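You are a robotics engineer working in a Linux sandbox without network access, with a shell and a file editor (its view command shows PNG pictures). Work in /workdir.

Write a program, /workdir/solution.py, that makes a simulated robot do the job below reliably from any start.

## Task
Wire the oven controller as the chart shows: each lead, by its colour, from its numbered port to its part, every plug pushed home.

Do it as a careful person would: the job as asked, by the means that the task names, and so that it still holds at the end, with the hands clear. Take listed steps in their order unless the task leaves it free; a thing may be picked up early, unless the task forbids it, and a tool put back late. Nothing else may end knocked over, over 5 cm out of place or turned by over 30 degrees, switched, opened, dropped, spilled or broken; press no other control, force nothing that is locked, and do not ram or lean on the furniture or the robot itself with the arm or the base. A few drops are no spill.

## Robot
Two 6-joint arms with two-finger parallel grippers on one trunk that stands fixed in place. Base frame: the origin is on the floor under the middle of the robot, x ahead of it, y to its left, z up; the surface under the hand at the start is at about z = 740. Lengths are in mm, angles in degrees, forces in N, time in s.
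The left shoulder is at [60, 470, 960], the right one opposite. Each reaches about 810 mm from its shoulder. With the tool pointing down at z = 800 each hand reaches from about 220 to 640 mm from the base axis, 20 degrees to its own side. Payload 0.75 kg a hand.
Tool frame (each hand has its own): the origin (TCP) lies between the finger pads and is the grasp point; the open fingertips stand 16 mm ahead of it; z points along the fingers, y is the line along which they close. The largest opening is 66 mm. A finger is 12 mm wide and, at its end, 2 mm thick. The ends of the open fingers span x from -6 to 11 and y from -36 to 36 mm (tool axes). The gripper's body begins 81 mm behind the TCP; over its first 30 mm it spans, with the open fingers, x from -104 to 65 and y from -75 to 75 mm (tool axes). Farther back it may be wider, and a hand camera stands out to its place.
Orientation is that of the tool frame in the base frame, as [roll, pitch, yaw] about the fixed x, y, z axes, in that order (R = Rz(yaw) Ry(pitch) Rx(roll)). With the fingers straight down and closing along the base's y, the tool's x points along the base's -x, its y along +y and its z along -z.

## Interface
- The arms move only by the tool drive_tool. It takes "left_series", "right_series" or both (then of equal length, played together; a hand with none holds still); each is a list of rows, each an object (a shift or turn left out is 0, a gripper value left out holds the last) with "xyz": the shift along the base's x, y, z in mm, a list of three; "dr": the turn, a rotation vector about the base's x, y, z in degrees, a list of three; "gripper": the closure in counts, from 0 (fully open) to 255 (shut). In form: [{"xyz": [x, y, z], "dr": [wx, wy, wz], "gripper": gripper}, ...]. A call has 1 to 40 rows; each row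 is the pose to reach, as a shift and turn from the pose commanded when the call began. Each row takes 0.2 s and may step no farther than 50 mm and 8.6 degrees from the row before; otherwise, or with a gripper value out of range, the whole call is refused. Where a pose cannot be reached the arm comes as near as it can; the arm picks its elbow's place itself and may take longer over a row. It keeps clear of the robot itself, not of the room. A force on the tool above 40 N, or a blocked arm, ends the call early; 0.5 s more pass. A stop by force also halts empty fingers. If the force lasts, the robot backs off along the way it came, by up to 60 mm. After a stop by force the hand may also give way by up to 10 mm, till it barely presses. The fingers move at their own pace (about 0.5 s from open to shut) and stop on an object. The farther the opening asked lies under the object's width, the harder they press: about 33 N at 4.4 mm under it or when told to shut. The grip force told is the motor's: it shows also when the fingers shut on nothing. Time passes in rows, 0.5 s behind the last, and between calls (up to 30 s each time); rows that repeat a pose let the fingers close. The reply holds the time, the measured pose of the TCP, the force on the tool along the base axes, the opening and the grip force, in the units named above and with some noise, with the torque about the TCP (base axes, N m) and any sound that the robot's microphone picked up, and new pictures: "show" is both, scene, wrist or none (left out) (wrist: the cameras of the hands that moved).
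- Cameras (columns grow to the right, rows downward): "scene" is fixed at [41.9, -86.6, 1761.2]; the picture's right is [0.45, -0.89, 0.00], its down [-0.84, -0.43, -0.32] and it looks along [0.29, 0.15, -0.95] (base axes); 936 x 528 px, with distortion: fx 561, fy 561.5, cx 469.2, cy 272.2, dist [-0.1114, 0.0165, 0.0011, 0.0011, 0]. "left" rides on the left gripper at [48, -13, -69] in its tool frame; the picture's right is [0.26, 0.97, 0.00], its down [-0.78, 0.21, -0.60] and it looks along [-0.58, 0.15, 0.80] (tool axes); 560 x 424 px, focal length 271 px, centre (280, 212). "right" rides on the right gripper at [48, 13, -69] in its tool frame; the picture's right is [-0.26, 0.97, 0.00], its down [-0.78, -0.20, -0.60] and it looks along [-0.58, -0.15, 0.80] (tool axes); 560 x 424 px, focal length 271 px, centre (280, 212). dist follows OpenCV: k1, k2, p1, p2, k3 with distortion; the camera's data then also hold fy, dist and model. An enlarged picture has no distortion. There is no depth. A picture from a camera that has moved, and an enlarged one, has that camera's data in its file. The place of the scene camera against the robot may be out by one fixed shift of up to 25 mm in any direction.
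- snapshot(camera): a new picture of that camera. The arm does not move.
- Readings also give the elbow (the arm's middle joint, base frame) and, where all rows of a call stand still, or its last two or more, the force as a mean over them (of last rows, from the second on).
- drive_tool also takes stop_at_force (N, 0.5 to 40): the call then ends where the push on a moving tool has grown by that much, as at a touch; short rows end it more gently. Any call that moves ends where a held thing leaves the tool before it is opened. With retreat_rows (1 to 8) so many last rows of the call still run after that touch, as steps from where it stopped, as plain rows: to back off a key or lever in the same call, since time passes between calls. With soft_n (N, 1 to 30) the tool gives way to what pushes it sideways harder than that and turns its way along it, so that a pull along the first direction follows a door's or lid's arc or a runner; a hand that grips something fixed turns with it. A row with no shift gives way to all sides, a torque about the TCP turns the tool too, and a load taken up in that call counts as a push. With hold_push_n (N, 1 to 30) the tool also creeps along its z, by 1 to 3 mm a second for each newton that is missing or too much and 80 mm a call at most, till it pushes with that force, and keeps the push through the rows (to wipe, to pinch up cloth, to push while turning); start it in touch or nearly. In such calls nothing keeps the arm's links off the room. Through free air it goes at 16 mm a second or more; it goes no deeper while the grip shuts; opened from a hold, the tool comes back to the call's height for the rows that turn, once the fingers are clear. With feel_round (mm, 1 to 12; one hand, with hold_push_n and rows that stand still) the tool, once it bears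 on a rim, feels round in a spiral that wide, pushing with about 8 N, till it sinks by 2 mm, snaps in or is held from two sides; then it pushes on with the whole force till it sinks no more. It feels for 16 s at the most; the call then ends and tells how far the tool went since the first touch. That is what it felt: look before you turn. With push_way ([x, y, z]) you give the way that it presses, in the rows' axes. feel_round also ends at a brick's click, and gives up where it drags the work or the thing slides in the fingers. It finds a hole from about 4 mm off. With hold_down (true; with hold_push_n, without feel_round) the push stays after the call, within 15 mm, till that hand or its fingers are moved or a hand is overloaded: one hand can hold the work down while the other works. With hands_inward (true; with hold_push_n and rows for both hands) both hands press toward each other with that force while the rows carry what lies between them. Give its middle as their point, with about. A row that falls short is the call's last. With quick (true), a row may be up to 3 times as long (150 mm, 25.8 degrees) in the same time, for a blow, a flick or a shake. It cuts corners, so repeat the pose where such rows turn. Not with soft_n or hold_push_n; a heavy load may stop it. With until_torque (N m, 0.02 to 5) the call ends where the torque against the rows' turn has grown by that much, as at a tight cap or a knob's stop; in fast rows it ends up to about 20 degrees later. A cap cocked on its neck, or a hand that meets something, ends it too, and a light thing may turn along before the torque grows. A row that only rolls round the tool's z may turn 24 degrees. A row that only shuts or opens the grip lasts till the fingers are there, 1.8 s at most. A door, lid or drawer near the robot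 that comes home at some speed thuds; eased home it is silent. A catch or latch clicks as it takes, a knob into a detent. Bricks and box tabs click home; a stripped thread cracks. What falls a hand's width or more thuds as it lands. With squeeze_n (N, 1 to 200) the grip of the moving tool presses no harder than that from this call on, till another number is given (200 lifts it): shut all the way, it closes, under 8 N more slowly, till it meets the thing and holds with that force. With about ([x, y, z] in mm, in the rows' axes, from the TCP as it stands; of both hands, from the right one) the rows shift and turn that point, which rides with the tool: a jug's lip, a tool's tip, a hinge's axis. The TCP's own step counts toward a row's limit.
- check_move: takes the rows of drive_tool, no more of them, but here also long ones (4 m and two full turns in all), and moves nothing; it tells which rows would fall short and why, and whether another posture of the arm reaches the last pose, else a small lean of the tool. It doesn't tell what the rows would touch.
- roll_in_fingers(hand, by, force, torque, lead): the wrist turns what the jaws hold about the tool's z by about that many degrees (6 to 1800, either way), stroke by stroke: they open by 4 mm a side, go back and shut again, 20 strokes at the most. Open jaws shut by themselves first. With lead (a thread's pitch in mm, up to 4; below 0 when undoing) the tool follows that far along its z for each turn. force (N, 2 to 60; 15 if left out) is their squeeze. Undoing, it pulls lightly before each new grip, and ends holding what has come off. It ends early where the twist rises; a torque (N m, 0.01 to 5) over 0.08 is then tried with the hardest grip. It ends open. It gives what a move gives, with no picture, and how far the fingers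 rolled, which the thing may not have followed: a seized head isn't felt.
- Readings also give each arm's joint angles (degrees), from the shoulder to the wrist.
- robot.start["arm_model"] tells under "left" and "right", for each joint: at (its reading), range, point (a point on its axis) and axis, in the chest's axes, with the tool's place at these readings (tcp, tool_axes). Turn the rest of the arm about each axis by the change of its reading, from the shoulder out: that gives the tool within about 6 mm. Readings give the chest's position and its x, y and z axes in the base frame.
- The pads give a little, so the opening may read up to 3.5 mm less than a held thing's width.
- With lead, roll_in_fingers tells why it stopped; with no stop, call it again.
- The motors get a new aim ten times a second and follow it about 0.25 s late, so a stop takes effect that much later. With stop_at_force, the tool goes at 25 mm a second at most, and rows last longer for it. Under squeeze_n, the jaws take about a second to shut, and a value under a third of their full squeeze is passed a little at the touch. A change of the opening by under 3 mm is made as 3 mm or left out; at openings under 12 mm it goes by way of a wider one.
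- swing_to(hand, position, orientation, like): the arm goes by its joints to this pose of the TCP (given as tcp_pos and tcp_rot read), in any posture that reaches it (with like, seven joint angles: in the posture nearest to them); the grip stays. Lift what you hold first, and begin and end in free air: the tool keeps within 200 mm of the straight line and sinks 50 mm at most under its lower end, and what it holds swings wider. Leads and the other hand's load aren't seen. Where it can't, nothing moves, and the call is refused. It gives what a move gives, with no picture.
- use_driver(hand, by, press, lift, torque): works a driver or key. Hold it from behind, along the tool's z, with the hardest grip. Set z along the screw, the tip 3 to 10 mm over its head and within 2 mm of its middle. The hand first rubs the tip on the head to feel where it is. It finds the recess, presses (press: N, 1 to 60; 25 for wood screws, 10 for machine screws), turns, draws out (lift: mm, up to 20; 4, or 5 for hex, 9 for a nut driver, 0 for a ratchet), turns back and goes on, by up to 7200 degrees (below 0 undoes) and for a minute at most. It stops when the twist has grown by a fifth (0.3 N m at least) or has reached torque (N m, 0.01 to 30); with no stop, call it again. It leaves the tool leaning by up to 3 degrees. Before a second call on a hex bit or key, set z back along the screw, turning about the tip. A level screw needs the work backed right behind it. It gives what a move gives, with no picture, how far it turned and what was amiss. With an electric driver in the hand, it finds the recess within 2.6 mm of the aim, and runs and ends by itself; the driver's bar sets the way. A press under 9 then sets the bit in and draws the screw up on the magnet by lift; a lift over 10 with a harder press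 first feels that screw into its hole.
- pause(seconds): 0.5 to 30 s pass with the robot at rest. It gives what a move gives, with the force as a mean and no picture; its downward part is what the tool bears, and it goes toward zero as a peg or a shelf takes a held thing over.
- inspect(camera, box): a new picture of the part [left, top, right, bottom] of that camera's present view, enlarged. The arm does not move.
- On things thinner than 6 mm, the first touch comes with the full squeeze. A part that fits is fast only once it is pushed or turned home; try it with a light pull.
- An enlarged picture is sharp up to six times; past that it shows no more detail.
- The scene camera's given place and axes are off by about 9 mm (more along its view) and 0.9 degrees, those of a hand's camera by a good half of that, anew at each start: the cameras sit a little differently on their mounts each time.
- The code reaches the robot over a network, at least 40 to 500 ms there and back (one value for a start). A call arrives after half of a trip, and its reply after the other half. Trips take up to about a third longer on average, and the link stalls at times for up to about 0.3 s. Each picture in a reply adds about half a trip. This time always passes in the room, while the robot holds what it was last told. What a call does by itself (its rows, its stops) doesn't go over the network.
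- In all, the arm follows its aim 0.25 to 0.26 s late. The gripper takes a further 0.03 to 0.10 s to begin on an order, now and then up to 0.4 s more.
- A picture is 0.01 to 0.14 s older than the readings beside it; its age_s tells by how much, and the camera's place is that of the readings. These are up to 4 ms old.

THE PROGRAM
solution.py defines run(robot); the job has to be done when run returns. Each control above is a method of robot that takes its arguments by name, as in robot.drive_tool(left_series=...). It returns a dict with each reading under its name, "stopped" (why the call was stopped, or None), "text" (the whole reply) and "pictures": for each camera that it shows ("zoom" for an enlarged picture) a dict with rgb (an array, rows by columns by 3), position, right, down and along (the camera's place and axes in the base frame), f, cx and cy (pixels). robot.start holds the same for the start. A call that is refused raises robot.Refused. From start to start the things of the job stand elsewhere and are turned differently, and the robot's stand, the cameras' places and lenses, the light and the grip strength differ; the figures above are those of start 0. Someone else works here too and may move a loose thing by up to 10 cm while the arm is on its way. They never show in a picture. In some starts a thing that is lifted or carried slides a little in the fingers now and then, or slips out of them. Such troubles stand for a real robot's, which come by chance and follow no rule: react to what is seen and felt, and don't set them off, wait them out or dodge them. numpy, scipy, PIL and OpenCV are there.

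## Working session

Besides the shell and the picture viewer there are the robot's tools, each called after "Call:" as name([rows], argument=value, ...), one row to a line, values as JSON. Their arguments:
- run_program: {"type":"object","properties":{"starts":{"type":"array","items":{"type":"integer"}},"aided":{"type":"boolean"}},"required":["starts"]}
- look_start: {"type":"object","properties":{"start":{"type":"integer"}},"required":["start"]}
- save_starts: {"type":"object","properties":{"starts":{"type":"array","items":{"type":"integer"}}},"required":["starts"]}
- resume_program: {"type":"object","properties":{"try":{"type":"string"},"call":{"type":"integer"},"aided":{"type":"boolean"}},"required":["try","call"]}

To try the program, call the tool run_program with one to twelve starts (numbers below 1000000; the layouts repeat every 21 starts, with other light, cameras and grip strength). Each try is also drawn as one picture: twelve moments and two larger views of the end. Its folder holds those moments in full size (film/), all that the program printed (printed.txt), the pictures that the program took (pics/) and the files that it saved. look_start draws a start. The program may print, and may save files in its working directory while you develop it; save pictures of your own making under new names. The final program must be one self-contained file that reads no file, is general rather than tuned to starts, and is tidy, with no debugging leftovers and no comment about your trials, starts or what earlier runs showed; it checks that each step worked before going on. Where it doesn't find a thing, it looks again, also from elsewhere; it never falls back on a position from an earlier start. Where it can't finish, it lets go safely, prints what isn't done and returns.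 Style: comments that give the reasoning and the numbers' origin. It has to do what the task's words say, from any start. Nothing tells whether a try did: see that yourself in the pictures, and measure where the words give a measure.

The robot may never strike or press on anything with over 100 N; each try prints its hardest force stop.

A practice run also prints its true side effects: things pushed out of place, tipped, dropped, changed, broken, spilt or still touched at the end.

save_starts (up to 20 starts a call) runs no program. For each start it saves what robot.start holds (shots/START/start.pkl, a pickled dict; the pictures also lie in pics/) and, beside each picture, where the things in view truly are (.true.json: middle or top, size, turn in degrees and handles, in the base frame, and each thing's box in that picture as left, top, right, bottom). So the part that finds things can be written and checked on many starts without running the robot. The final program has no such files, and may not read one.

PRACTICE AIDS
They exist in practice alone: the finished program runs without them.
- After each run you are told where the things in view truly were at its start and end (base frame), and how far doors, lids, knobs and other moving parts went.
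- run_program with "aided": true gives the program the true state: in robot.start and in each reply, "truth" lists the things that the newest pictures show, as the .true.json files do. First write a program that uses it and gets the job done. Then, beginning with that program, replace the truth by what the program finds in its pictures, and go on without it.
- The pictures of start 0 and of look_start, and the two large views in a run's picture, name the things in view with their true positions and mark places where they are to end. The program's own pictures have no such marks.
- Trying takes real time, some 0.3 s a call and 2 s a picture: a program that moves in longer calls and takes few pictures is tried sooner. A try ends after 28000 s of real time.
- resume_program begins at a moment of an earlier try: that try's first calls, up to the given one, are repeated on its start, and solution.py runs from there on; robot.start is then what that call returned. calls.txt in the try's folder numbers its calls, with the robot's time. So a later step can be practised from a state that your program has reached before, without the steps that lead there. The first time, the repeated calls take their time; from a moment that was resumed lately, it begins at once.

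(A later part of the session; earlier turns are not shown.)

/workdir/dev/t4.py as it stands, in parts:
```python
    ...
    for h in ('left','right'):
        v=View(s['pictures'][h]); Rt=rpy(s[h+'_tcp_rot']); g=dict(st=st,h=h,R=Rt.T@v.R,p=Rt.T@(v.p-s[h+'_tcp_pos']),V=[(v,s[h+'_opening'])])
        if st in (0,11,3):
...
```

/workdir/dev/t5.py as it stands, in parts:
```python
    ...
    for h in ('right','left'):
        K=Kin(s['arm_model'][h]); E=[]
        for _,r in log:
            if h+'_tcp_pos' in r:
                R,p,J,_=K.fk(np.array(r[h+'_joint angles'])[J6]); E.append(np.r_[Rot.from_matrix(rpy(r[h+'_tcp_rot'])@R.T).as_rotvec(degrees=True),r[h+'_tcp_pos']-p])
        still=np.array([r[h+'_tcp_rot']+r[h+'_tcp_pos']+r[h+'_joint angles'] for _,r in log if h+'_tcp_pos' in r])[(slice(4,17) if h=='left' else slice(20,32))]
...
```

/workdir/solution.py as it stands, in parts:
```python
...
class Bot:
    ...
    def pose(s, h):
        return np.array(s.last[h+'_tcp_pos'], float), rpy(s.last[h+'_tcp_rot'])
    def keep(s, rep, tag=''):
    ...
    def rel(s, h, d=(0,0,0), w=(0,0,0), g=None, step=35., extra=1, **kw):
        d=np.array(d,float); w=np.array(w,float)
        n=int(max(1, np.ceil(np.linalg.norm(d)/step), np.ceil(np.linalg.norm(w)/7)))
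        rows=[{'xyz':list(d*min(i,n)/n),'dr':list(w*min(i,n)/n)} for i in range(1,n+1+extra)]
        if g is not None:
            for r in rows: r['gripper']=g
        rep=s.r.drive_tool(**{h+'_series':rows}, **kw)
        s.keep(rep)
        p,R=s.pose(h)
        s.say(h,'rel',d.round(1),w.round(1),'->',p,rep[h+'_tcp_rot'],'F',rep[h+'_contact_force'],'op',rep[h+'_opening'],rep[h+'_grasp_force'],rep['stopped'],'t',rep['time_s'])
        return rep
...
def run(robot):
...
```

```bash
cd /workdir
mkdir -p src; cat > src/a_geometry.py <<'EOF'
import cv2
import numpy as np
from scipy.spatial.transform import Rotation

# ---------------------------------------------------------------- poses
# A pose is a 4 x 4 matrix. A small change of pose is six numbers: a rotation
# vector in degrees and a shift in mm.


def unit(v):
    v = np.asarray(v, float)
    return v / (np.linalg.norm(v, axis=-1, keepdims=True) + 1e-12)


def turn(rotvec):
    return Rotation.from_rotvec(np.array(rotvec, float), degrees=True).as_matrix()


def pose(position=(0, 0, 0), heading=0.0, pitch=0.0, roll=0.0):
    """Pose whose x axis has this heading and points up by pitch."""
    T = np.eye(4)
    T[:3, :3] = Rotation.from_euler("xyz", [roll, -pitch, heading], degrees=True).as_matrix()
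    T[:3, 3] = position
    return T


def frame(axes, position):
    """Pose from axes (columns) that may be a little out of square."""
    u, _, vt = np.linalg.svd(np.array(axes, float))
    T = pose(position)
    T[:3, :3] = u @ vt
    return T


def inv(T):
    return np.linalg.inv(T)


def carry(T, points):
    return np.asarray(points, float) @ T[:3, :3].T + T[:3, 3]


def nudge(T, change):
    """T turned about its own origin and shifted, in its parent's axes."""
    moved = T.copy()
    moved[:3, :3] = turn(change[:3]) @ T[:3, :3]
    moved[:3, 3] += change[3:]
    return moved


def shifted(T, shift):
    return pose(shift) @ T


def gap(goal, T):
    """The change that nudges T onto goal."""
    rotvec = Rotation.from_matrix(goal[:3, :3] @ T[:3, :3].T).as_rotvec(degrees=True)
    return np.r_[rotvec, goal[:3, 3] - T[:3, 3]]


def heading_of(T):
    return np.degrees(np.arctan2(T[1, 0], T[0, 0]))


def pitch_of(T):
    return np.degrees(np.arcsin(np.clip(T[2, 0], -1, 1)))


def wrapped(angle):
    return (angle + 180) % 360 - 180


def spaced(a, b, count):
    """Points evenly spread between a and b, without the ends."""
    return np.linspace(np.array(a, float), np.array(b, float), count + 2)[1:-1]


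EOF
cat > src/b_fitting.py <<'EOF'
# ---------------------------------------------------------------- pictures


def tone(rgb):
    """Brightness and two hue values as logarithms, so that exposure and colour
    cast only add a constant. The 12 keeps the grain of dark pixels down."""
    r, g, b = np.moveaxis(np.log(np.asarray(rgb, np.float32) + 12), -1, 0)
    return np.stack([(r + g + b) / 3, r - g, g - b], -1)


def sample(image, uv):
    """Image values at sub-pixel places."""
    flat = np.float32(uv).reshape(-1, uv.shape[-2], 2)
    values = cv2.remap(image, flat[..., 0], flat[..., 1], cv2.INTER_LINEAR,
                       borderMode=cv2.BORDER_REPLICATE)
    return values.reshape(uv.shape[:-1] + image.shape[2:])


class View:
    """A picture with its lens. free marks the pixels that no finger hides."""

    def __init__(self, picture):
        self.f = float(picture["f"])
        self.centre = np.array([picture["cx"], picture["cy"]], float)
        rgb = picture["rgb"]
        if "dist" in picture:
            lens = np.array([[self.f, 0, self.centre[0]],
                             [0, picture.get("fy", self.f), self.centre[1]], [0, 0, 1]])
            square = lens.copy()
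            square[1, 1] = self.f
            rgb = cv2.undistort(rgb, lens, np.array(picture["dist"], float), None, square)
        self.rgb = rgb.astype(np.float32)
        self.size = np.array(rgb.shape[1::-1])
        self.free = np.ones(rgb.shape[:2], np.float32)
        axes = np.column_stack([picture["right"], picture["down"], picture["along"]])
        self.told = frame(axes, picture["position"])

    def pixels(self, camera, points):
        seen = (np.asarray(points, float) - camera[:3, 3]) @ camera[:3, :3]
        return self.project(seen)

    def project(self, seen):
        return self.centre + self.f * seen[..., :2] / np.maximum(seen[..., 2:], 1e-3)

    def rays(self, camera, uv):
        flat = (np.asarray(uv, float) - self.centre) / self.f
        return np.concatenate([flat, np.ones_like(flat[..., :1])], -1) @ camera[:3, :3].T

    def shows(self, uv):
        inside = ((uv > 2) & (uv < self.size - 3)).all(-1)
        return inside & (sample(self.free, np.clip(uv, -9, 9999)) > 0.5)

    def tones(self):
        """Tone of each pixel against the grey that fills most of a picture: the table."""
        tones = tone(self.rgb)
        some = tones[::4, ::4][self.free[::4, ::4] > 0.5]
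        grey = some[(np.hypot(some[:, 1], some[:, 2]) < 0.22) & (some[:, 0] > 4.2)]
        return tones - np.median(grey if len(grey) > 50 else some, axis=0)


class Outline:
    """Points on a thing's visible edges, each with the edge's direction, the way
    out of the thing, and how the colour changes that way (zero: unknown)."""

    def __init__(self):
        self.pieces = []

    def add(self, points, along, outward, step=(0, 0, 0), keep=True):
        columns = [np.broadcast_to(np.array(c, float), points.shape)
                   for c in (points, along, outward, unit(step))]
        self.pieces.append(np.stack(columns)[:, np.broadcast_to(keep, len(points))])

    def arrays(self):
        return np.concatenate(self.pieces, axis=1)


def find_edges(view, uv, normals, steps, reach):
    """Offset along each normal to the best edge within reach pixels, and its strength."""
    t = np.arange(-reach - 1, reach + 1.01, 0.5)
    line = uv[:, None] + t[:, None] * normals[:, None]
    sideways = normals[:, None, ::-1] * [1, -1]
    profile = sum(sample(view.rgb, line + k * sideways) for k in (-1, 0, 1)) / 3
    slope = profile[:, 2:] - profile[:, :-2]
    strength = np.where(steps.any(1)[:, None], (slope * steps[:, None]).sum(2),
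                        np.linalg.norm(slope, axis=2))
    before, here, after, t = strength[:, :-2], strength[:, 1:-1], strength[:, 2:], t[2:-2]
    peaks = np.where((here >= before) & (here > after), here, 0)
    best = np.argmax(peaks * np.exp(-0.5 * (t / (0.8 * reach + 0.5)) ** 2), axis=1)
    at = np.arange(len(uv)), best
    bend = np.minimum(before[at] - 2 * here[at] + after[at], -1e-6)
    return t[best] + np.clip(0.25 * (before[at] - after[at]) / bend, -0.5, 0.5), peaks[at]


class Fit:
    """Lays a model's outline on the edges of pictures from one camera pose.

    outline(eye) gives the model's edges as seen from eye, camera(x) the camera's
    pose in the model's frame for unknowns x, which are 0 with covariance prior
    beforehand. The search narrows through reaches (pixels). Afterwards x and
    covariance hold the result, found the count of points that lie on an edge,
    and share their part of all that should show."""

    NOISE = 0.6  # pixels; edges scatter by 0.2, but neighbours err alike

    def __init__(self, views, outline, camera, prior, reaches, start=None):
        self.x = np.zeros(len(prior)) if start is None else np.array(start, float)
        self.covariance, self.found, self.share = prior, 0, 0.0
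        belief = np.linalg.inv(prior)
        for reach in reaches:
            eye = camera(self.x)
            others = [camera(self.x + 0.01 * e) for e in np.eye(len(prior))]
            model = outline(eye[:3, 3])
            measured = [self.measure(view, model, eye, others, reach) for view in views]
            slopes, offsets, trust = (np.concatenate(m) for m in zip(*measured))
            if len(offsets) < 6:
                return
            change = np.zeros(len(prior))
            for width in np.geomspace(reach, max(reach / 4, 1.0), 6):
                weight = trust / (1 + ((offsets - slopes @ change) / width) ** 2) ** 2
                weight /= max(self.NOISE, 0.15 * reach) ** 2
                information = slopes.T @ (weight[:, None] * slopes) + belief
                change = np.linalg.solve(information, slopes.T @ (weight * offsets) - belief @ self.x)
            self.x = self.x + change
        on_edge = (np.abs(offsets - slopes @ change) < 1.0) & (trust > 0.3)
        self.covariance = np.linalg.inv(information)
        self.found, self.share = int(on_edge.sum()), float(on_edge.mean())

    @staticmethod
    def measure(view, model, eye, others, reach):
        points, along, outward, steps = model[:, view.shows(view.pixels(eye, model[0]))]
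        if not len(points):
            return np.zeros((0, len(others))), np.zeros(0), np.zeros(0)
        uv = view.pixels(eye, points)
        normals = unit(view.pixels(eye, points + 0.1 * along) - uv)[:, ::-1] * [1, -1]
        normals *= np.sign(((view.pixels(eye, points + 0.1 * outward) - uv) * normals).sum(1))[:, None]
        offsets, strength = find_edges(view, uv, normals, steps, reach)
        slopes = np.stack([((view.pixels(o, points) - uv) * normals).sum(1) for o in others], 1)
        # Grain alone makes slopes of up to 4 grey levels a pixel.
        return slopes / 0.01, offsets, np.clip(strength / 4 - 1, 0, 1)


def search(score, spread, rounds, seed=0):
    """Best x of score(many x), by drawing ever closer round the best so far."""
    random = np.random.default_rng(seed)
    best = np.zeros((1, len(spread)))
    for scale, count in rounds:
        drawn = best[random.integers(len(best), size=count)]
        x = np.vstack([best, drawn + random.normal(size=drawn.shape) * spread * scale])
        scores = np.concatenate([score(part) for part in np.array_split(x, 1 + len(x) // 500)])
        order = np.argsort(-scores)
        best = x[order[:max(3, int(25 * scale))]]
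    return best[0], scores[order[0]]


EOF
cat > src/c_models.py <<'EOF'
# ---------------------------------------------------------------- the board
# All work is laid out in the board's frame: the origin is on the table under
# port 3, x runs into the board, y to the left, z up. The sizes are measured
# from enlarged pictures; where the board stands is found anew on each run.

SOCKET_Z, SOCKET_RADIUS = 40.0, 3.6
PLATE_TOP, PLATE_ENDS, ROUNDING = 8.0, (-461.0, 382.0), 4.7
LABEL_Z = (63.9, 82.2)
DISPLAY = (20.8, 94.3, 79.3, 103.1)
TALLEST = 160.0  # the probe on top of SONDA
# name: middle y, width, depth, top, label width, colour (the table being grey 115)
BOXES = {
    "FONTE": (310.0, 99.6, 80.5, 89.4, 58.3, (40, 42, 46)),
    "SONDA": (185.0, 69.8, 80.5, 89.4, 58.3, (45, 80, 130)),
    "controller": (0.0, 210.0, 90.3, 109.4, 0, (150, 150, 150)),
    "GAS": (-195.0, 74.9, 80.5, 89.4, 58.3, (140, 115, 25)),
    "FAISCA": (-300.0, 69.8, 80.5, 89.4, 58.3, (120, 35, 35)),
    "ALARME": (-398.5, 63.2, 72.1, 89.2, 50.8, (85, 92, 105)),
}
PARTS = [name for name in BOXES if name != "controller"]
SOCKETS = {f"port {n}": 40.0 * (3 - n) for n in range(1, 6)}
SOCKETS.update({name: BOXES[name][0] for name in PARTS})
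CORNERS = np.array([[[0, y - w / 2, PLATE_TOP], [depth, y + w / 2, top]]
                    for y, w, depth, top, _, _ in BOXES.values()])
LIGHTER, DARKER, LESS_BROWN = (1, 1, 1), (-1, -1, -1), (0, 0.4, 1)
X, Y, Z = np.eye(3)


def clear_of_boxes(points, eye):
    """Which points no box hides from eye."""
    way = (eye - points)[:, None] + 1e-9
    near = (CORNERS[:, 0] + 1.5 - points[:, None]) / way
    far = (CORNERS[:, 1] - 1.5 - points[:, None]) / way
    enters, leaves = np.minimum(near, far).max(2), np.maximum(near, far).min(2)
    return ~((leaves > enters) & (leaves > 0)).any(1)


def board_outline(eye, empty=tuple(SOCKETS)):
    """Empty sockets, labels, the display, the plate's foot and the boxes' silhouettes."""
    outline = Outline()
    angle = np.linspace(0, 2 * np.pi, 16, endpoint=False)
    ring = np.outer(np.cos(angle), Y) + np.outer(np.sin(angle), Z)
    for name in empty:
        middle = np.array([0, SOCKETS[name], SOCKET_Z])
        outline.add(middle + SOCKET_RADIUS * ring, np.cross(X, ring), ring, LIGHTER)
    labels = [(y - w / 2, y + w / 2, *LABEL_Z, DARKER) for y, _, _, _, w, _ in BOXES.values() if w]
    for y0, y1, z0, z1, step in labels + [(*DISPLAY, LIGHTER)]:
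        for z, out in ((z0, -Z), (z1, Z)):
            outline.add(spaced([0, y0, z], [0, y1, z], 12), Y, out, step)
        for y, out in ((y0, -Y), (y1, Y)):
            outline.add(spaced([0, y, z0], [0, y, z1], 6), Z, out, step)
    foot = spaced([0.5, PLATE_ENDS[0], 0.8], [0.5, PLATE_ENDS[1], 0.8], 100)
    outline.add(foot, Y, -X - Z, LESS_BROWN)
    # A rounded edge shows where the line of sight grazes it.
    for core in CORNERS + [[ROUNDING], [-ROUNDING]]:
        for axis, along in enumerate((X, Y, Z)):
            for ends in ((0, 0), (0, 1), (1, 0), (1, 1)):
                pick = np.insert(ends, axis, 0)
                start = core[pick, range(3)]
                length = core[1, axis] - core[0, axis]
                out = (2 * pick - 1) * (1 - along)
                grazing = unit(np.cross(along, start - eye))
                grazing *= np.sign(grazing @ out)
                if (grazing * out > -1e-9).all():
                    edge = spaced(start, start + length * along, int(length / 9))
                    outline.add(edge + ROUNDING * grazing, along, grazing)
    model = outline.arrays()
    return model[:, clear_of_boxes(model[0], eye)]


def board_patches(eye):
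    """Points on the board's faces with their tones, for a first rough match."""
    points, colours = [], []

    def patch(low, high, colour, pitch=9.0):
        grid = [spaced(a, b, max(1, int((b - a) / pitch))) for a, b in zip(low, high)]
        grid = np.stack(np.meshgrid(*grid), -1).reshape(-1, 3)
        points.append(grid)
        colours.append(np.tile(colour, (len(grid), 1)))

    for (low, high), (y, _, _, top, label, colour) in zip(CORNERS, BOXES.values()):
        patch(low, [0, high[1], 53 if label else 30], colour)
        patch([0, low[1], top], high, 1.25 * np.array(colour), 14)
        if label:
            patch([0, y - label / 2, LABEL_Z[0]], [0, y + label / 2, LABEL_Z[1]], (130, 130, 130), 6)
    patch([0, DISPLAY[0], DISPLAY[2]], [0, DISPLAY[1], DISPLAY[3]], (40, 35, 35), 7)
    patch([0, PLATE_ENDS[0], 5], [0, PLATE_ENDS[1], 5], (125, 98, 70))
    patch([-22, PLATE_ENDS[0], 0], [-22, PLATE_ENDS[1], 0], (115, 115, 115))
    for (left, _), (_, right) in zip(CORNERS, CORNERS[1:]):
        patch([0, right[1], PLATE_TOP], [30, left[1], PLATE_TOP], (110, 85, 60), 7)
    points, colours = np.vstack(points), np.vstack(colours)
    seen = clear_of_boxes(points, eye)
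    return points[seen], tone(colours[seen]) - tone([115, 115, 115])


def likeness(tones, expected, width=0.25):
    """1 where tones match, falling to 0; brightness counts half, as shading changes it."""
    return np.exp(-0.5 * (((tones - expected) * [0.5, 1, 1]) ** 2).sum(-1) / width ** 2)


# ---------------------------------------------------------------- a plug
# Its frame: the origin in the middle of the coloured barrel, x along the pin.
# Barrel 14 by 28 mm, pin 30 mm, black sleeve 10 mm.

BARREL_RADIUS, BARREL_HALF = 7.0, 13.9
PIN_RADIUS, PIN_TIP = 3.1, 43.5
SLEEVE_END, SLEEVE_RADII = -24.0, (3.0, 4.1)
# colour: tone against the table
COLOURS = {"red": (-0.35, 1.25, 0.0), "green": (-0.35, -0.85, 0.5), "blue": (-0.15, -0.65, -0.65),
           "yellow": (0.0, 0.15, 1.25), "white": (0.45, 0.0, 0.0)}
# colour: how red, green and blue change from the barrel to something grey
FADING = {"red": (-2, 1, 1), "green": (1, -1.6, 0.4), "blue": (1, 0.3, -1.5),
          "yellow": (-0.7, -0.6, 1.3), "white": DARKER}


def plug_outline(eye, colour):
    outline = Outline()
    distance = np.hypot(eye[1], eye[2])
    toward = np.array([0, eye[1], eye[2]]) / distance
    across = np.cross(X, toward)

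    def sides(x0, x1, r0, r1, count, step):
        x, r = spaced(x0, x1, count)[:, None], spaced(r0, r1, count)[:, None]
        taper = (r1 - r0) / (x1 - x0)
        cosine = np.clip((r0 + taper * (eye[0] - x0)) / distance, -0.95, 0.95)
        for side in (-1, 1):
            out = cosine * toward + side * np.sqrt(1 - cosine ** 2) * across
            outline.add(x * X + r * out, X + taper * out, out, step)

    def rim(x, radius, facing, count, step):
        # Of an end that faces the eye the far half is silhouette, else the near half.
        angle = np.linspace(-1.15, 1.15, count) + np.pi * (facing * (eye[0] - x) > 0)
        out = np.outer(np.cos(angle), toward) + np.outer(np.sin(angle), across)
        along = np.cross(X, out)
        corner = (x - 0.8 * facing) * X + (radius - 0.8) * out  # rims are rounded by 0.8 mm
        grazing = unit(np.cross(along, corner - eye))
        grazing *= np.sign((grazing * (facing * X + out)).sum(1))[:, None]
        outline.add(corner + 0.8 * grazing, along, grazing, step)

    sides(-BARREL_HALF + 1, BARREL_HALF - 1, BARREL_RADIUS, BARREL_RADIUS, 14, FADING[colour])
    for facing in (-1, 1):
        rim(facing * BARREL_HALF, BARREL_RADIUS, facing, 13, FADING[colour])
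    sides(BARREL_HALF, PIN_TIP, PIN_RADIUS, PIN_RADIUS, 12, (0, 0, 0))
    rim(PIN_TIP, PIN_RADIUS, 1, 9, (0, 0, 0))
    sides(SLEEVE_END, -BARREL_HALF, *SLEEVE_RADII, 5, LIGHTER)
    # Drop the points whose line of sight runs through another piece of the plug.
    model = outline.arrays()
    sight = model[0][:, None] + np.linspace(0.5, 40, 40)[:, None] * unit(eye - model[0])[:, None]
    joints = [SLEEVE_END, -BARREL_HALF, BARREL_HALF, PIN_TIP + 0.1]
    piece = np.searchsorted(joints, sight[..., 0])
    radius = np.array([2.6, 3.9, BARREL_RADIUS + 0.2, PIN_RADIUS + 0.2, 0])[piece]
    other = piece != np.searchsorted(joints, model[0][:, :1])
    return model[:, ~(other & (np.hypot(sight[..., 1], sight[..., 2]) < radius)).any(1)]


# ---------------------------------------------------------------- the fingers
# Each is a wedge, measured from pictures at several openings (tool frame).

TIP_FRONT, TIP_BACK, TIP_Z, TIP_THICK = -1.8, 8.1, 16.0, 2.06
FRONT_EDGE = np.array([-0.355, 0.098, -1])  # from the tip up the inner face
BACK_EDGE = np.array([0.204, 0.426, -1])  # from the tip up the outer face


def finger_outline(opening):
    outline = Outline()
    for side in (-1, 1):
        mirror = np.array([1, side, 1])
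        front = np.array([TIP_FRONT, opening / 2, TIP_Z]) * mirror
        back = np.array([TIP_BACK, opening / 2, TIP_Z]) * mirror
        outer = back + side * TIP_THICK * Y
        outline.add(spaced(front, front + 44 * FRONT_EDGE * mirror, 20), FRONT_EDGE * mirror, -side * Y, LIGHTER)
        outline.add(spaced(outer, outer + 32 * BACK_EDGE * mirror, 20), BACK_EDGE * mirror, side * Y + Z, LIGHTER)
        outline.add(spaced(front, back, 10), X, -side * Y, LIGHTER)
    return outline.arrays()


def mask_fingers(view, mount, opening, margin=0.5):
    """Takes the fingers, grown by margin mm, and their round roots out of view.free."""
    for side in (-1, 1):
        def section(up):
            front, back = TIP_FRONT + up * FRONT_EDGE[0], TIP_BACK + up * BACK_EDGE[0]
            inner = opening / 2 + up * FRONT_EDGE[1] - margin
            outer = opening / 2 + TIP_THICK + up * BACK_EDGE[1] + margin
            return [(x, side * y, TIP_Z - up) for x in (front - margin, back + margin) for y in (inner, outer)]
        root = [(x, side * (opening / 2 + y), z) for x, z in ((29, -42), (29, -60), (10, -30), (-25, -70))
                for y in (8, 60)]
        for solid in (section(-margin) + section(80), root):
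            uv = np.clip(view.pixels(mount, solid), -5000, 5000)
            cv2.fillConvexPoly(view.free, cv2.convexHull(np.int32(np.round(uv))), 0)


EOF
cat > src/d_arms.py <<'EOF'
# ---------------------------------------------------------------- the arms

TURNING = [0, 1, 3, 4, 5, 6]  # the third of the seven joint readings is fixed


class Kinematics:
    """The arm as robot.start describes it, in the base frame."""

    def __init__(self, model, chest):
        self.rest = np.array(model["at"])[TURNING]
        self.limits = np.array(model["range"])[TURNING]
        self.points = carry(chest, model["point"])[TURNING]
        self.axes = unit(np.array(model["axis"])[TURNING]) @ chest[:3, :3].T
        self.tool = chest @ frame(np.transpose(model["tool_axes"]), model["tcp"])
        self.shoulder = self.points[1]
        self.hand_length = np.linalg.norm(self.tool[:3, 3] - self.points[4])

    def forward(self, joints):
        """The tool's pose, and its change for a degree of each joint."""
        T, axes, points = np.eye(4), [], []
        for axis, point, R in zip(self.axes, self.points, turn(self.axes * (joints - self.rest)[:, None])):
            axes.append(T[:3, :3] @ axis)
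            points.append(carry(T, point))
            link = pose(point - R @ point)
            link[:3, :3] = R
            T = T @ link
        T = T @ self.tool
        return T, np.vstack([np.transpose(axes), np.radians(np.cross(axes, T[:3, 3] - points)).T])

    def inverse(self, goal, joints):
        """The joint angles for goal, in the posture of the given ones."""
        for _ in range(40):
            T, slopes = self.forward(joints)
            step = np.linalg.solve(slopes.T @ slopes + 1e-3 * np.eye(6), slopes.T @ gap(goal, T))
            joints = joints + step / max(1, np.abs(step).max() / 15)
            if np.abs(step).max() < 1e-3:
                break
        return joints


class Calibration:
    """A Kalman filter for where the board stands and what the joints' readings
    are off by. Each arm has six steady offsets, and six small ones that hold only
    near the posture of its last picture (sag and play)."""

    STEADY = np.array([1.5, 1.5, 1.5, 3.0, 3.0, 3.0])  # degrees; the hand is off by 2 to 6
    LOCAL = np.array([0.10, 0.15, 0.25, 0.25, 0.2, 0.25])  # scatter left by steady offsets

    def __init__(self, place, heading):
        self.state = np.r_[heading, place, np.zeros(24)]
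        # The scene camera places the board to about 25 mm; the table's height is given.
        spread = np.r_[2.0, 20, 20, 3, self.STEADY, self.LOCAL, self.STEADY, self.LOCAL]
        self.covariance = np.diag(spread ** 2)
        self.posture = {}

    @staticmethod
    def slots(side):
        first = 4 if side == "left" else 16
        return slice(first, first + 6), slice(first + 6, first + 12)

    def board(self):
        return pose(self.state[1:4], self.state[0])

    def memory(self, side, joints):
        return np.exp(-np.linalg.norm(joints - self.posture.get(side, joints)) / 50)

    def offsets(self, side, joints):
        steady, local = self.slots(side)
        return self.state[steady] + self.memory(side, joints) * self.state[local]

    def predict(self, arm):
        """The camera's pose on the board, its slopes to the state, and its covariance."""
        steady, local = self.slots(arm.side)
        kept = max(self.memory(arm.side, arm.joints) - 0.01, 0)
        self.posture[arm.side] = arm.joints
        self.state[local] *= kept
        self.covariance[local] *= kept
        self.covariance[:, local] *= kept
        self.covariance[local, local] += np.diag((1 - kept ** 2) * self.LOCAL ** 2)
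        camera = arm.camera()
        slopes = np.zeros((6, len(self.state)))
        for k in [*range(4), *range(steady.start, steady.stop)]:
            self.state[k] += 0.01
            slopes[:, k] = gap(arm.camera(), camera) / 0.01
            self.state[k] -= 0.01
        slopes[:, local] = slopes[:, steady]
        return camera, slopes, slopes @ self.covariance @ slopes.T + 1e-4 * np.eye(6)

    def update(self, slopes, prior, fit):
        gain = self.covariance @ slopes.T @ np.linalg.inv(prior)
        self.state += gain @ fit.x
        self.covariance -= gain @ (prior - fit.covariance) @ gain.T


EOF
cat > src/e_hand.py <<'EOF'
LEAN = 25.0
FINGERS_DOWN = np.diag([-1.0, 1, -1, 1])


def hand_pose(position, heading=0.0, lean=LEAN, roll=0.0):
    return pose(position, heading, roll=roll) @ pose(pitch=lean) @ FINGERS_DOWN


class Arm:
    def __init__(self, cell, side):
        self.cell, self.side = cell, side
        start = cell.robot.start
        chest = frame(np.transpose(start["chest axes"]), start["chest position"])
        self.kinematics = Kinematics(start["arm_model"][side], chest)
        self.read(start)
        self.aim = self.told.copy()
        view = View(start["pictures"][side])
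        self.mount = inv(self.told) @ view.told
        self.nominal = self.mount.copy()

    def read(self, reply):
        side = self.side
        axes = Rotation.from_euler("xyz", reply[side + "_tcp_rot"], degrees=True).as_matrix()
        self.told = frame(axes, reply[side + "_tcp_pos"])
        self.joints = self.kinematics.inverse(self.told, np.array(reply[side + "_joint angles"])[TURNING])
        self.opening = reply[side + "_opening"]
        self.force = np.array(reply[side + "_contact_force"])

    def tool(self):
        calibration = self.cell.calibration
        true = self.kinematics.forward(self.joints + calibration.offsets(self.side, self.joints))[0]
        return inv(calibration.board()) @ true

    def camera(self):
        return self.tool() @ self.mount

    def joints_for(self, goal, near=None):
        calibration = self.cell.calibration
        true = self.kinematics.inverse(calibration.board() @ goal, self.joints if near is None else near)
        return true - calibration.offsets(self.side, true - calibration.offsets(self.side, self.joints))

    def fit_mount(self, view):
        model = finger_outline(self.opening)
        brightness = np.log(view.rgb.mean(2) + 20)

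        def contrast(shifts):
            def at(points):
                seen = (points - (self.nominal[:3, 3] + shifts)[:, None]) @ self.nominal[:3, :3]
                return sample(brightness, view.project(seen))
            return np.clip(at(model[0] + model[2]) - at(model[0] - model[2]), -0.5, 0.5).sum(1)
        shift, _ = search(contrast, np.full(3, 4.5), [(1, 2500), (0.35, 800), (0.12, 400)])
        fit = Fit([view], lambda eye: model, lambda x: nudge(self.nominal, x),
                  np.diag([0.3, 0.3, 0.3, 4.5, 4.5, 4.5]) ** 2, (4, 3, 2, 2), np.r_[0, 0, 0, shift])
        self.mount = nudge(self.nominal, fit.x)
        log('mount', self.side, fit.x, fit.found, fit.share)
        return fit.share > 0.7

    def snapshot(self, box=None):
        robot = self.cell.robot
        if box is None:
            picture = robot.snapshot(camera=self.side)["pictures"][self.side]
        else:
            picture = robot.inspect(camera=self.side, box=box)["pictures"]["zoom"]
        return self.view(picture)

    def view(self, picture):
        view = View(picture)
        mask_fingers(view, self.mount, self.opening)
        record(self, view, picture)
        return view

    def locate(self, views):
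        calibration = self.cell.calibration
        camera, slopes, prior = calibration.predict(self)
        start, reaches = None, (5, 3, 2, 2)
        if np.sqrt(np.trace(prior[:3, :3])) > 1.0:
            root = np.linalg.cholesky(prior)
            score = matcher(views[0], camera)
            best, _ = search(lambda z: score(z @ root.T) - 0.5 * (z ** 2).sum(1), np.ones(6),
                             [(1, 2000), (0.4, 800), (0.2, 400), (0.1, 300), (0.05, 300)])
            start, reaches = root @ best, (8, 6, 4, 3, 2, 2)
        fit = Fit(views, lambda eye: board_outline(eye, self.cell.empty), lambda x: nudge(camera, x),
                  prior, reaches, start)
        good = fit.found >= 20 and fit.share > (0.5 if start is None else 0.7)
        log('locate', self.side, fit.x, np.sqrt(np.diag(prior)), fit.found, round(fit.share, 2), good)
        if good:
            calibration.update(slopes, prior, fit)
        return good

    def send(self, aims, **options):
        rows = []
        for aim in aims:
            change = gap(aim, self.aim)
            rows.append({"xyz": change[3:].tolist(), "dr": change[:3].tolist()})
        if "gripper" in options:
            for row in rows:
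                row["gripper"] = options["gripper"]
            del options["gripper"]
        reply = self.cell.robot.drive_tool(**{self.side + "_series": rows}, **options)
        self.aim = aims[-1]
        self.cell.read(reply)
        lag = self.kinematics.inverse(self.aim, self.joints) - self.joints
        log('send', self.side, len(rows), self.tool()[:3, 3], 'q', self.joints, 'lag', lag, 'F', self.force, self.opening, reply['stopped'])
        return reply

    def go(self, goal, step=35.0, rest=1, **options):
        change = gap(self.kinematics.forward(self.joints_for(goal))[0], self.told)
        count = int(max(1, np.ceil(np.linalg.norm(change[3:]) / step), np.ceil(np.linalg.norm(change[:3]) / 7)))
        return self.send([nudge(self.aim, change * min(k / count, 1)) for k in range(1, count + 1 + rest)], **options)


def matcher(view, camera):
    """A score for many changes of the camera's pose at once: how well the board's colours then fit."""
    points, expected = board_patches(camera[:3, 3])
    tones = view.tones()

    def score(changes):
        seen = (points - (camera[:3, 3] + changes[:, 3:])[:, None]) @ (turn(changes[:, :3]) @ camera[:3, :3])
        uv = np.clip(view.project(seen), -9, 9999)
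        return (view.shows(uv) * (likeness(sample(tones, uv), expected) - 0.4)).sum(1)
    return score


def find_board(view):
    """The board's pose in the base frame from the scene camera."""
    guess = pose((520, 0, 740))
    camera = inv(guess) @ view.told
    score = matcher(view, camera)

    def changes(places):
        rotvec = np.c_[0 * places[:, :2], -places[:, 2]]
        eye = np.einsum("nij,nj->ni", turn(rotvec), camera[:3, 3] - np.c_[places[:, :2], 0 * places[:, 0]])
        return np.c_[rotvec, eye - camera[:3, 3]]
    best, value = search(lambda places: score(changes(places)), np.array([70, 130, 7.0]),
                         [(1, 4000), (0.3, 1000), (0.1, 500), (0.03, 300)])
    return guess[:3, 3] + [best[0], best[1], 0], best[2], value


class Cell:
    def __init__(self, robot):
        self.robot = robot
        self.empty = list(SOCKETS)
        place, heading, value = find_board(View(robot.start["pictures"]["scene"]))
        log('board', place, heading, value)
        self.calibration = Calibration(place, heading)
        self.arms = {side: Arm(self, side) for side in ("left", "right")}
        for side, arm in self.arms.items():
            arm.fit_mount(View(robot.start["pictures"][side]))
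            arm.locate([arm.view(robot.start["pictures"][side])])

    def read(self, reply):
        for arm in self.arms.values():
            arm.read(reply)


EOF
cat > src/debug.py <<'EOF'
import pickle
np.set_printoptions(suppress=True, precision=2, linewidth=220)
RECORDS = []
LOGFILE = ['log.txt']
def log(*a):
    a = [round(float(x), 2) if isinstance(x, (float, np.floating)) else x for x in a]
    if LOGFILE[0]:
        with open(LOGFILE[0], 'a') as f: print(*a, file=f)
    else: print(*a)
def record(arm, view, picture):
    if not LOGFILE[0]: return
    RECORDS.append(0); view.number = len(RECORDS)
    pic = dict(picture); pic['rgb'] = cv2.imencode('.png', picture['rgb'])[1]
    with open('views.pkl', 'ab') as f:
        pickle.dump(dict(n=view.number, side=arm.side, picture=pic, mount=arm.mount, opening=arm.opening, tool=arm.tool(), board=arm.cell.calibration.board(),
                     joints=arm.joints, empty=list(arm.cell.empty), truth=getattr(arm.cell, 'truth', None), held=getattr(arm,'held',None)), f)
    log('picture', view.number, arm.side, round(view.f))


EOF
cat > build.sh <<'EOF'
#!/bin/bash
# dev build: parts + debug + optional test file
cd /workdir; cat src/a_*.py src/debug.py src/[b-c]_*.py src/d_*.py src/[e-z]_*.py $@ > solution.py; python3 -c "import ast;ast.parse(open('solution.py').read())"
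EOF
chmod +x build.sh; ./build.sh; cat > dev/t6.py <<'EOF'
import sys,pickle,time; sys.path.insert(0,'/workdir')
import solution as S
from solution import *
LOGFILE[0]=None
class R: pass
for st in range(20):
    r=R(); r.start=pickle.load(open(f'/workdir/shots/{st}/start.pkl','rb')); t=time.time()
    L=[]; S.log=lambda *a:L.append(a)
    c=Cell(r); print(st,L[0][1],round(L[0][2],1),int(L[0][3]),'|',[(a[-2],round(a[-1],2)) for a in L if a[0]=='mount'],[a[-3:] for a in L if a[0]=='locate'],c.calibration.state[:4],round(time.time()-t,1))
EOF
python3 dev/t6.py
```

```text
0 [531.49  13.91 740.  ] 11.1 117 | [(96, 0.96), (97, 0.97)] [(279, 0.99, True), (82, 0.22, False)] [  7.54 512.1   41.22 739.62] 1.8
1 [530.15 109.27 740.  ] -0.7 197 | [(98, 0.98), (94, 0.94)] [(251, 0.99, True), (257, 0.94, True)] [ -0.45 540.89 122.36 739.95] 1.8
2 [543.85  69.49 740.  ] 0.4 214 | [(98, 0.98), (100, 1.0)] [(302, 0.96, True), (299, 0.91, True)] [ -0.52 542.79  20.74 739.24] 1.8
3 [476.57  30.59 740.  ] 0.5 182 | [(93, 0.93), (94, 0.94)] [(239, 0.97, True), (301, 0.94, True)] [  0.38 494.87  21.49 739.96] 1.7
4 [482.73   9.43 740.  ] -0.4 308 | [(95, 0.95), (96, 0.96)] [(317, 0.96, True), (239, 0.98, True)] [ -1.64 496.26  12.65 739.99] 1.8
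5 [502.96  42.12 740.  ] 0.7 250 | [(97, 0.97), (93, 0.93)] [(271, 0.98, True), (291, 0.94, True)] [  0.98 495.29  23.34 739.88] 1.9
6 [482.77  31.67 740.  ] -0.2 171 | [(96, 0.96), (94, 0.94)] [(257, 0.98, True), (276, 0.92, True)] [  0.14 494.28  19.11 740.72] 1.8
7 [484.07  10.34 740.  ] 1.0 159 | [(100, 1.0), (100, 1.0)] [(333, 0.96, True), (257, 0.93, True)] [ -0.79 486.37  17.15 739.86] 1.7
8 [507.31  40.41 740.  ] 0.8 227 | [(100, 1.0), (100, 1.0)] [(329, 0.98, True), (246, 0.95, True)] [  1.43 537.51  23.33 739.82] 1.8
9 [541.87 161.36 740.  ] -0.2 170 | [(97, 0.97), (100, 1.0)] [(342, 0.98, True), (276, 0.94, True)] [  1.04 543.06 127.64 740.15] 1.8
10 [532.15  50.53 740.  ] -0.0 246 | [(97, 0.97), (100, 1.0)] [(248, 0.94, True), (311, 0.92, True)] [  0.11 537.42  75.25 740.01] 1.7
11 [496.72  16.98 740.  ] 1.0 336 | [(98, 0.98), (97, 0.97)] [(336, 0.99, True), (319, 0.98, True)] [  0.73 495.71  21.75 740.53] 1.8
12 [505.6  19.1 740. ] -0.4 218 | [(98, 0.98), (100, 1.0)] [(400, 0.98, True), (285, 0.92, True)] [ -1.03 498.3   15.51 738.85] 1.7
13 [530.75 118.94 740.  ] -0.4 309 | [(100, 1.0), (99, 0.99)] [(343, 0.97, True), (278, 0.92, True)] [ -1.03 545.28 117.84 740.18] 1.8
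14 [541.36  27.61 740.  ] -0.1 208 | [(100, 1.0), (95, 0.95)] [(382, 0.96, True), (269, 0.96, True)] [  0.65 543.83  22.26 739.94] 1.8
15 [547.74  67.81 740.  ] -0.1 233 | [(99, 0.99), (100, 1.0)] [(287, 0.96, True), (357, 0.91, True)] [ -0.17 544.31  72.2  739.96] 1.6
16 [549.49  91.75 740.  ] 0.0 318 | [(100, 1.0), (99, 0.99)] [(293, 0.97, True), (340, 0.93, True)] [ -0.22 544.58 118.79 740.32] 1.7
17 [470.19  45.8  740.  ] -0.1 121 | [(100, 1.0), (95, 0.95)] [(330, 0.98, True), (335, 0.97, True)] [  0.39 497.41  20.91 740.9 ] 1.8
18 [536.02  76.37 740.  ] -0.2 266 | [(99, 0.99), (100, 1.0)] [(310, 0.95, True), (302, 0.91, True)] [  0.61 542.79  75.68 739.76] 1.9
19 [535.42 156.92 740.  ] 0.5 196 | [(98, 0.98), (100, 1.0)] [(352, 0.98, True), (281, 0.9, True)] [ -0.01 548.71 119.45 739.91] 1.7
```

```bash
cd /workdir
cat > dev/x1.py <<'EOF'
GRIP = hand_pose((0,0,0)) @ pose((-3.1, 0, -11.4))
def settle(arm, goal, tol=0.7, n=4, **kw):
    for k in range(n):
        arm.go(goal, **kw)
        if np.linalg.norm(gap(goal, arm.tool())[3:]) < tol: break
def plugs(cell, reply):
    B = inv(cell.calibration.board())
    return [(t['name'].split()[0], carry(B, t['centre']), t['yaw']+90, t['tilt']) for t in reply['truth'] if 'plug' in t['name']]
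def run(robot):
    cell = Cell(robot); arm = cell.arms['right']
    for p,l in (((-160,-150,150),10),((-130,-330,110),25),((-110,-200,90),25)):
        settle(arm, hand_pose(p,0,l), 5); arm.locate([arm.snapshot()])
    log('state', cell.calibration.state)
    base = hand_pose((-70,-300,60))
    settle(arm, base)
    log('friction test')
    a0 = arm.aim.copy()
    for ax in np.eye(3):
        for d in (2,4,6,9,6,4,2,0,-2,-5,-8,-5,-2,0):
            arm.send([shifted(a0, ax*d)]*2)
    log('dither test')
    for k in range(2):
        arm.send([shifted(a0, np.array(d)) for d in [(8,8,12),(-8,-8,-12),(6,6,9),(-5,-5,-7),(3,3,5),(-2,-2,-3),(0,0,0),(0,0,0)]])
    col,c,hd,_ = [p for p in plugs(cell, robot.start) if p[0]=='green'][0]
    P = pose(c, hd) @ pose((-9.5,0,0)); P[2,3] = 7
    settle(arm, shifted(P,(0,0,45)) @ GRIP, 2, gripper=120)
    v = arm.snapshot(); arm.locate([v]); cam = arm.camera()
    place = lambda x: P @ pose(x[:3], x[3], x[4])
    fit = Fit([v], lambda eye: plug_outline(eye, col), lambda x: inv(place(x)) @ cam, np.diag([4,4,1.5,5,3.])**2, (10,7,5,3,2,2))
    log('plug', fit.x, fit.found, fit.share, np.sqrt(np.diag(fit.covariance)))
    P = place(fit.x*[1,1,0,1,0])
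    settle(arm, shifted(P,(0,0,14)) @ GRIP, 1)
    arm.snapshot()
    settle(arm, shifted(P,(0,0,-1)) @ GRIP, 1, n=2)
    arm.snapshot()
    r = arm.send([arm.aim]*5, gripper=255); log(r['text'].replace('\n',' | '))
    arm.snapshot()
    log('in hand', gap(inv(arm.tool()) @ P, inv(GRIP)))
    settle(arm, shifted(P,(0,0,50)) @ GRIP, 3)
    arm.snapshot(); arm.snapshot([187,100,373,241])
    settle(arm, pose((-43.5-12,-300,40)) @ GRIP, .6, n=5)
    v = arm.snapshot(); arm.locate([v]); arm.snapshot([200,120,360,241])
    r = robot.pause(seconds=0.5); log([p for p in plugs(cell, r) if p[0]=='green'])
EOF
./build.sh dev/x1.py
```

```text
(no output)
```

Call:
run_program(starts=[11], aided=true)

```text
start 11: the program ran to its end; ended at 85 s after 80 calls; force stops 0; side effects: octl green lead a is still touched; picture: runs/006_start11/film.png
truly, at the start (base frame, mm): red lead middle [323.0, 230.0, 743.0]; red plug middle [423.0, 314.0, 747.0], turned -62.0 degrees; red plug middle [449.0, 269.0, 747.0], turned -62.0 degrees; white lead middle [312.0, 176.0, 745.0]; white plug middle [440.0, 145.0, 747.0], turned -114.0 degrees; white plug middle [421.0, 99.0, 747.0], turned -110.0 degrees; blue lead middle [324.0, 9.0, 743.0]; blue plug middle [447.0, -34.0, 747.0], turned -121.0 degrees; blue plug middle [421.0, -78.0, 747.0], turned -121.0 degrees; yellow lead middle [301.0, -144.0, 743.0]; yellow plug middle [430.0, -172.0, 747.0], turned -113.0 degrees; yellow plug middle [410.0, -219.0, 747.0], turned -113.0 degrees; green lead middle [314.0, -292.0, 743.0]; green plug middle [444.0, -301.0, 747.0], turned -105.0 degrees; green plug middle [431.0, -351.0, 747.0], turned -105.0 degrees
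truly, at the end (base frame, mm): red lead middle [323.0, 230.0, 743.0]; red plug middle [423.0, 314.0, 747.0], turned -62.0 degrees; red plug middle [449.0, 269.0, 747.0], turned -62.0 degrees; white lead middle [312.0, 176.0, 745.0]; white plug middle [440.0, 145.0, 747.0], turned -114.0 degrees; white plug middle [421.0, 99.0, 747.0], turned -110.0 degrees; blue lead middle [324.0, 9.0, 743.0]; blue plug middle [447.0, -34.0, 747.0], turned -121.0 degrees; blue plug middle [421.0, -78.0, 747.0], turned -121.0 degrees; yellow lead middle [301.0, -144.0, 743.0]; yellow plug middle [430.0, -172.0, 747.0], turned -113.0 degrees; yellow plug middle [410.0, -219.0, 747.0], turned -113.0 degrees; green lead middle [314.0, -292.0, 750.0]; green plug middle [447.0, -281.0, 778.0], turned -90.0 degrees; green plug middle [431.0, -351.0, 747.0], turned -105.0 degrees
```

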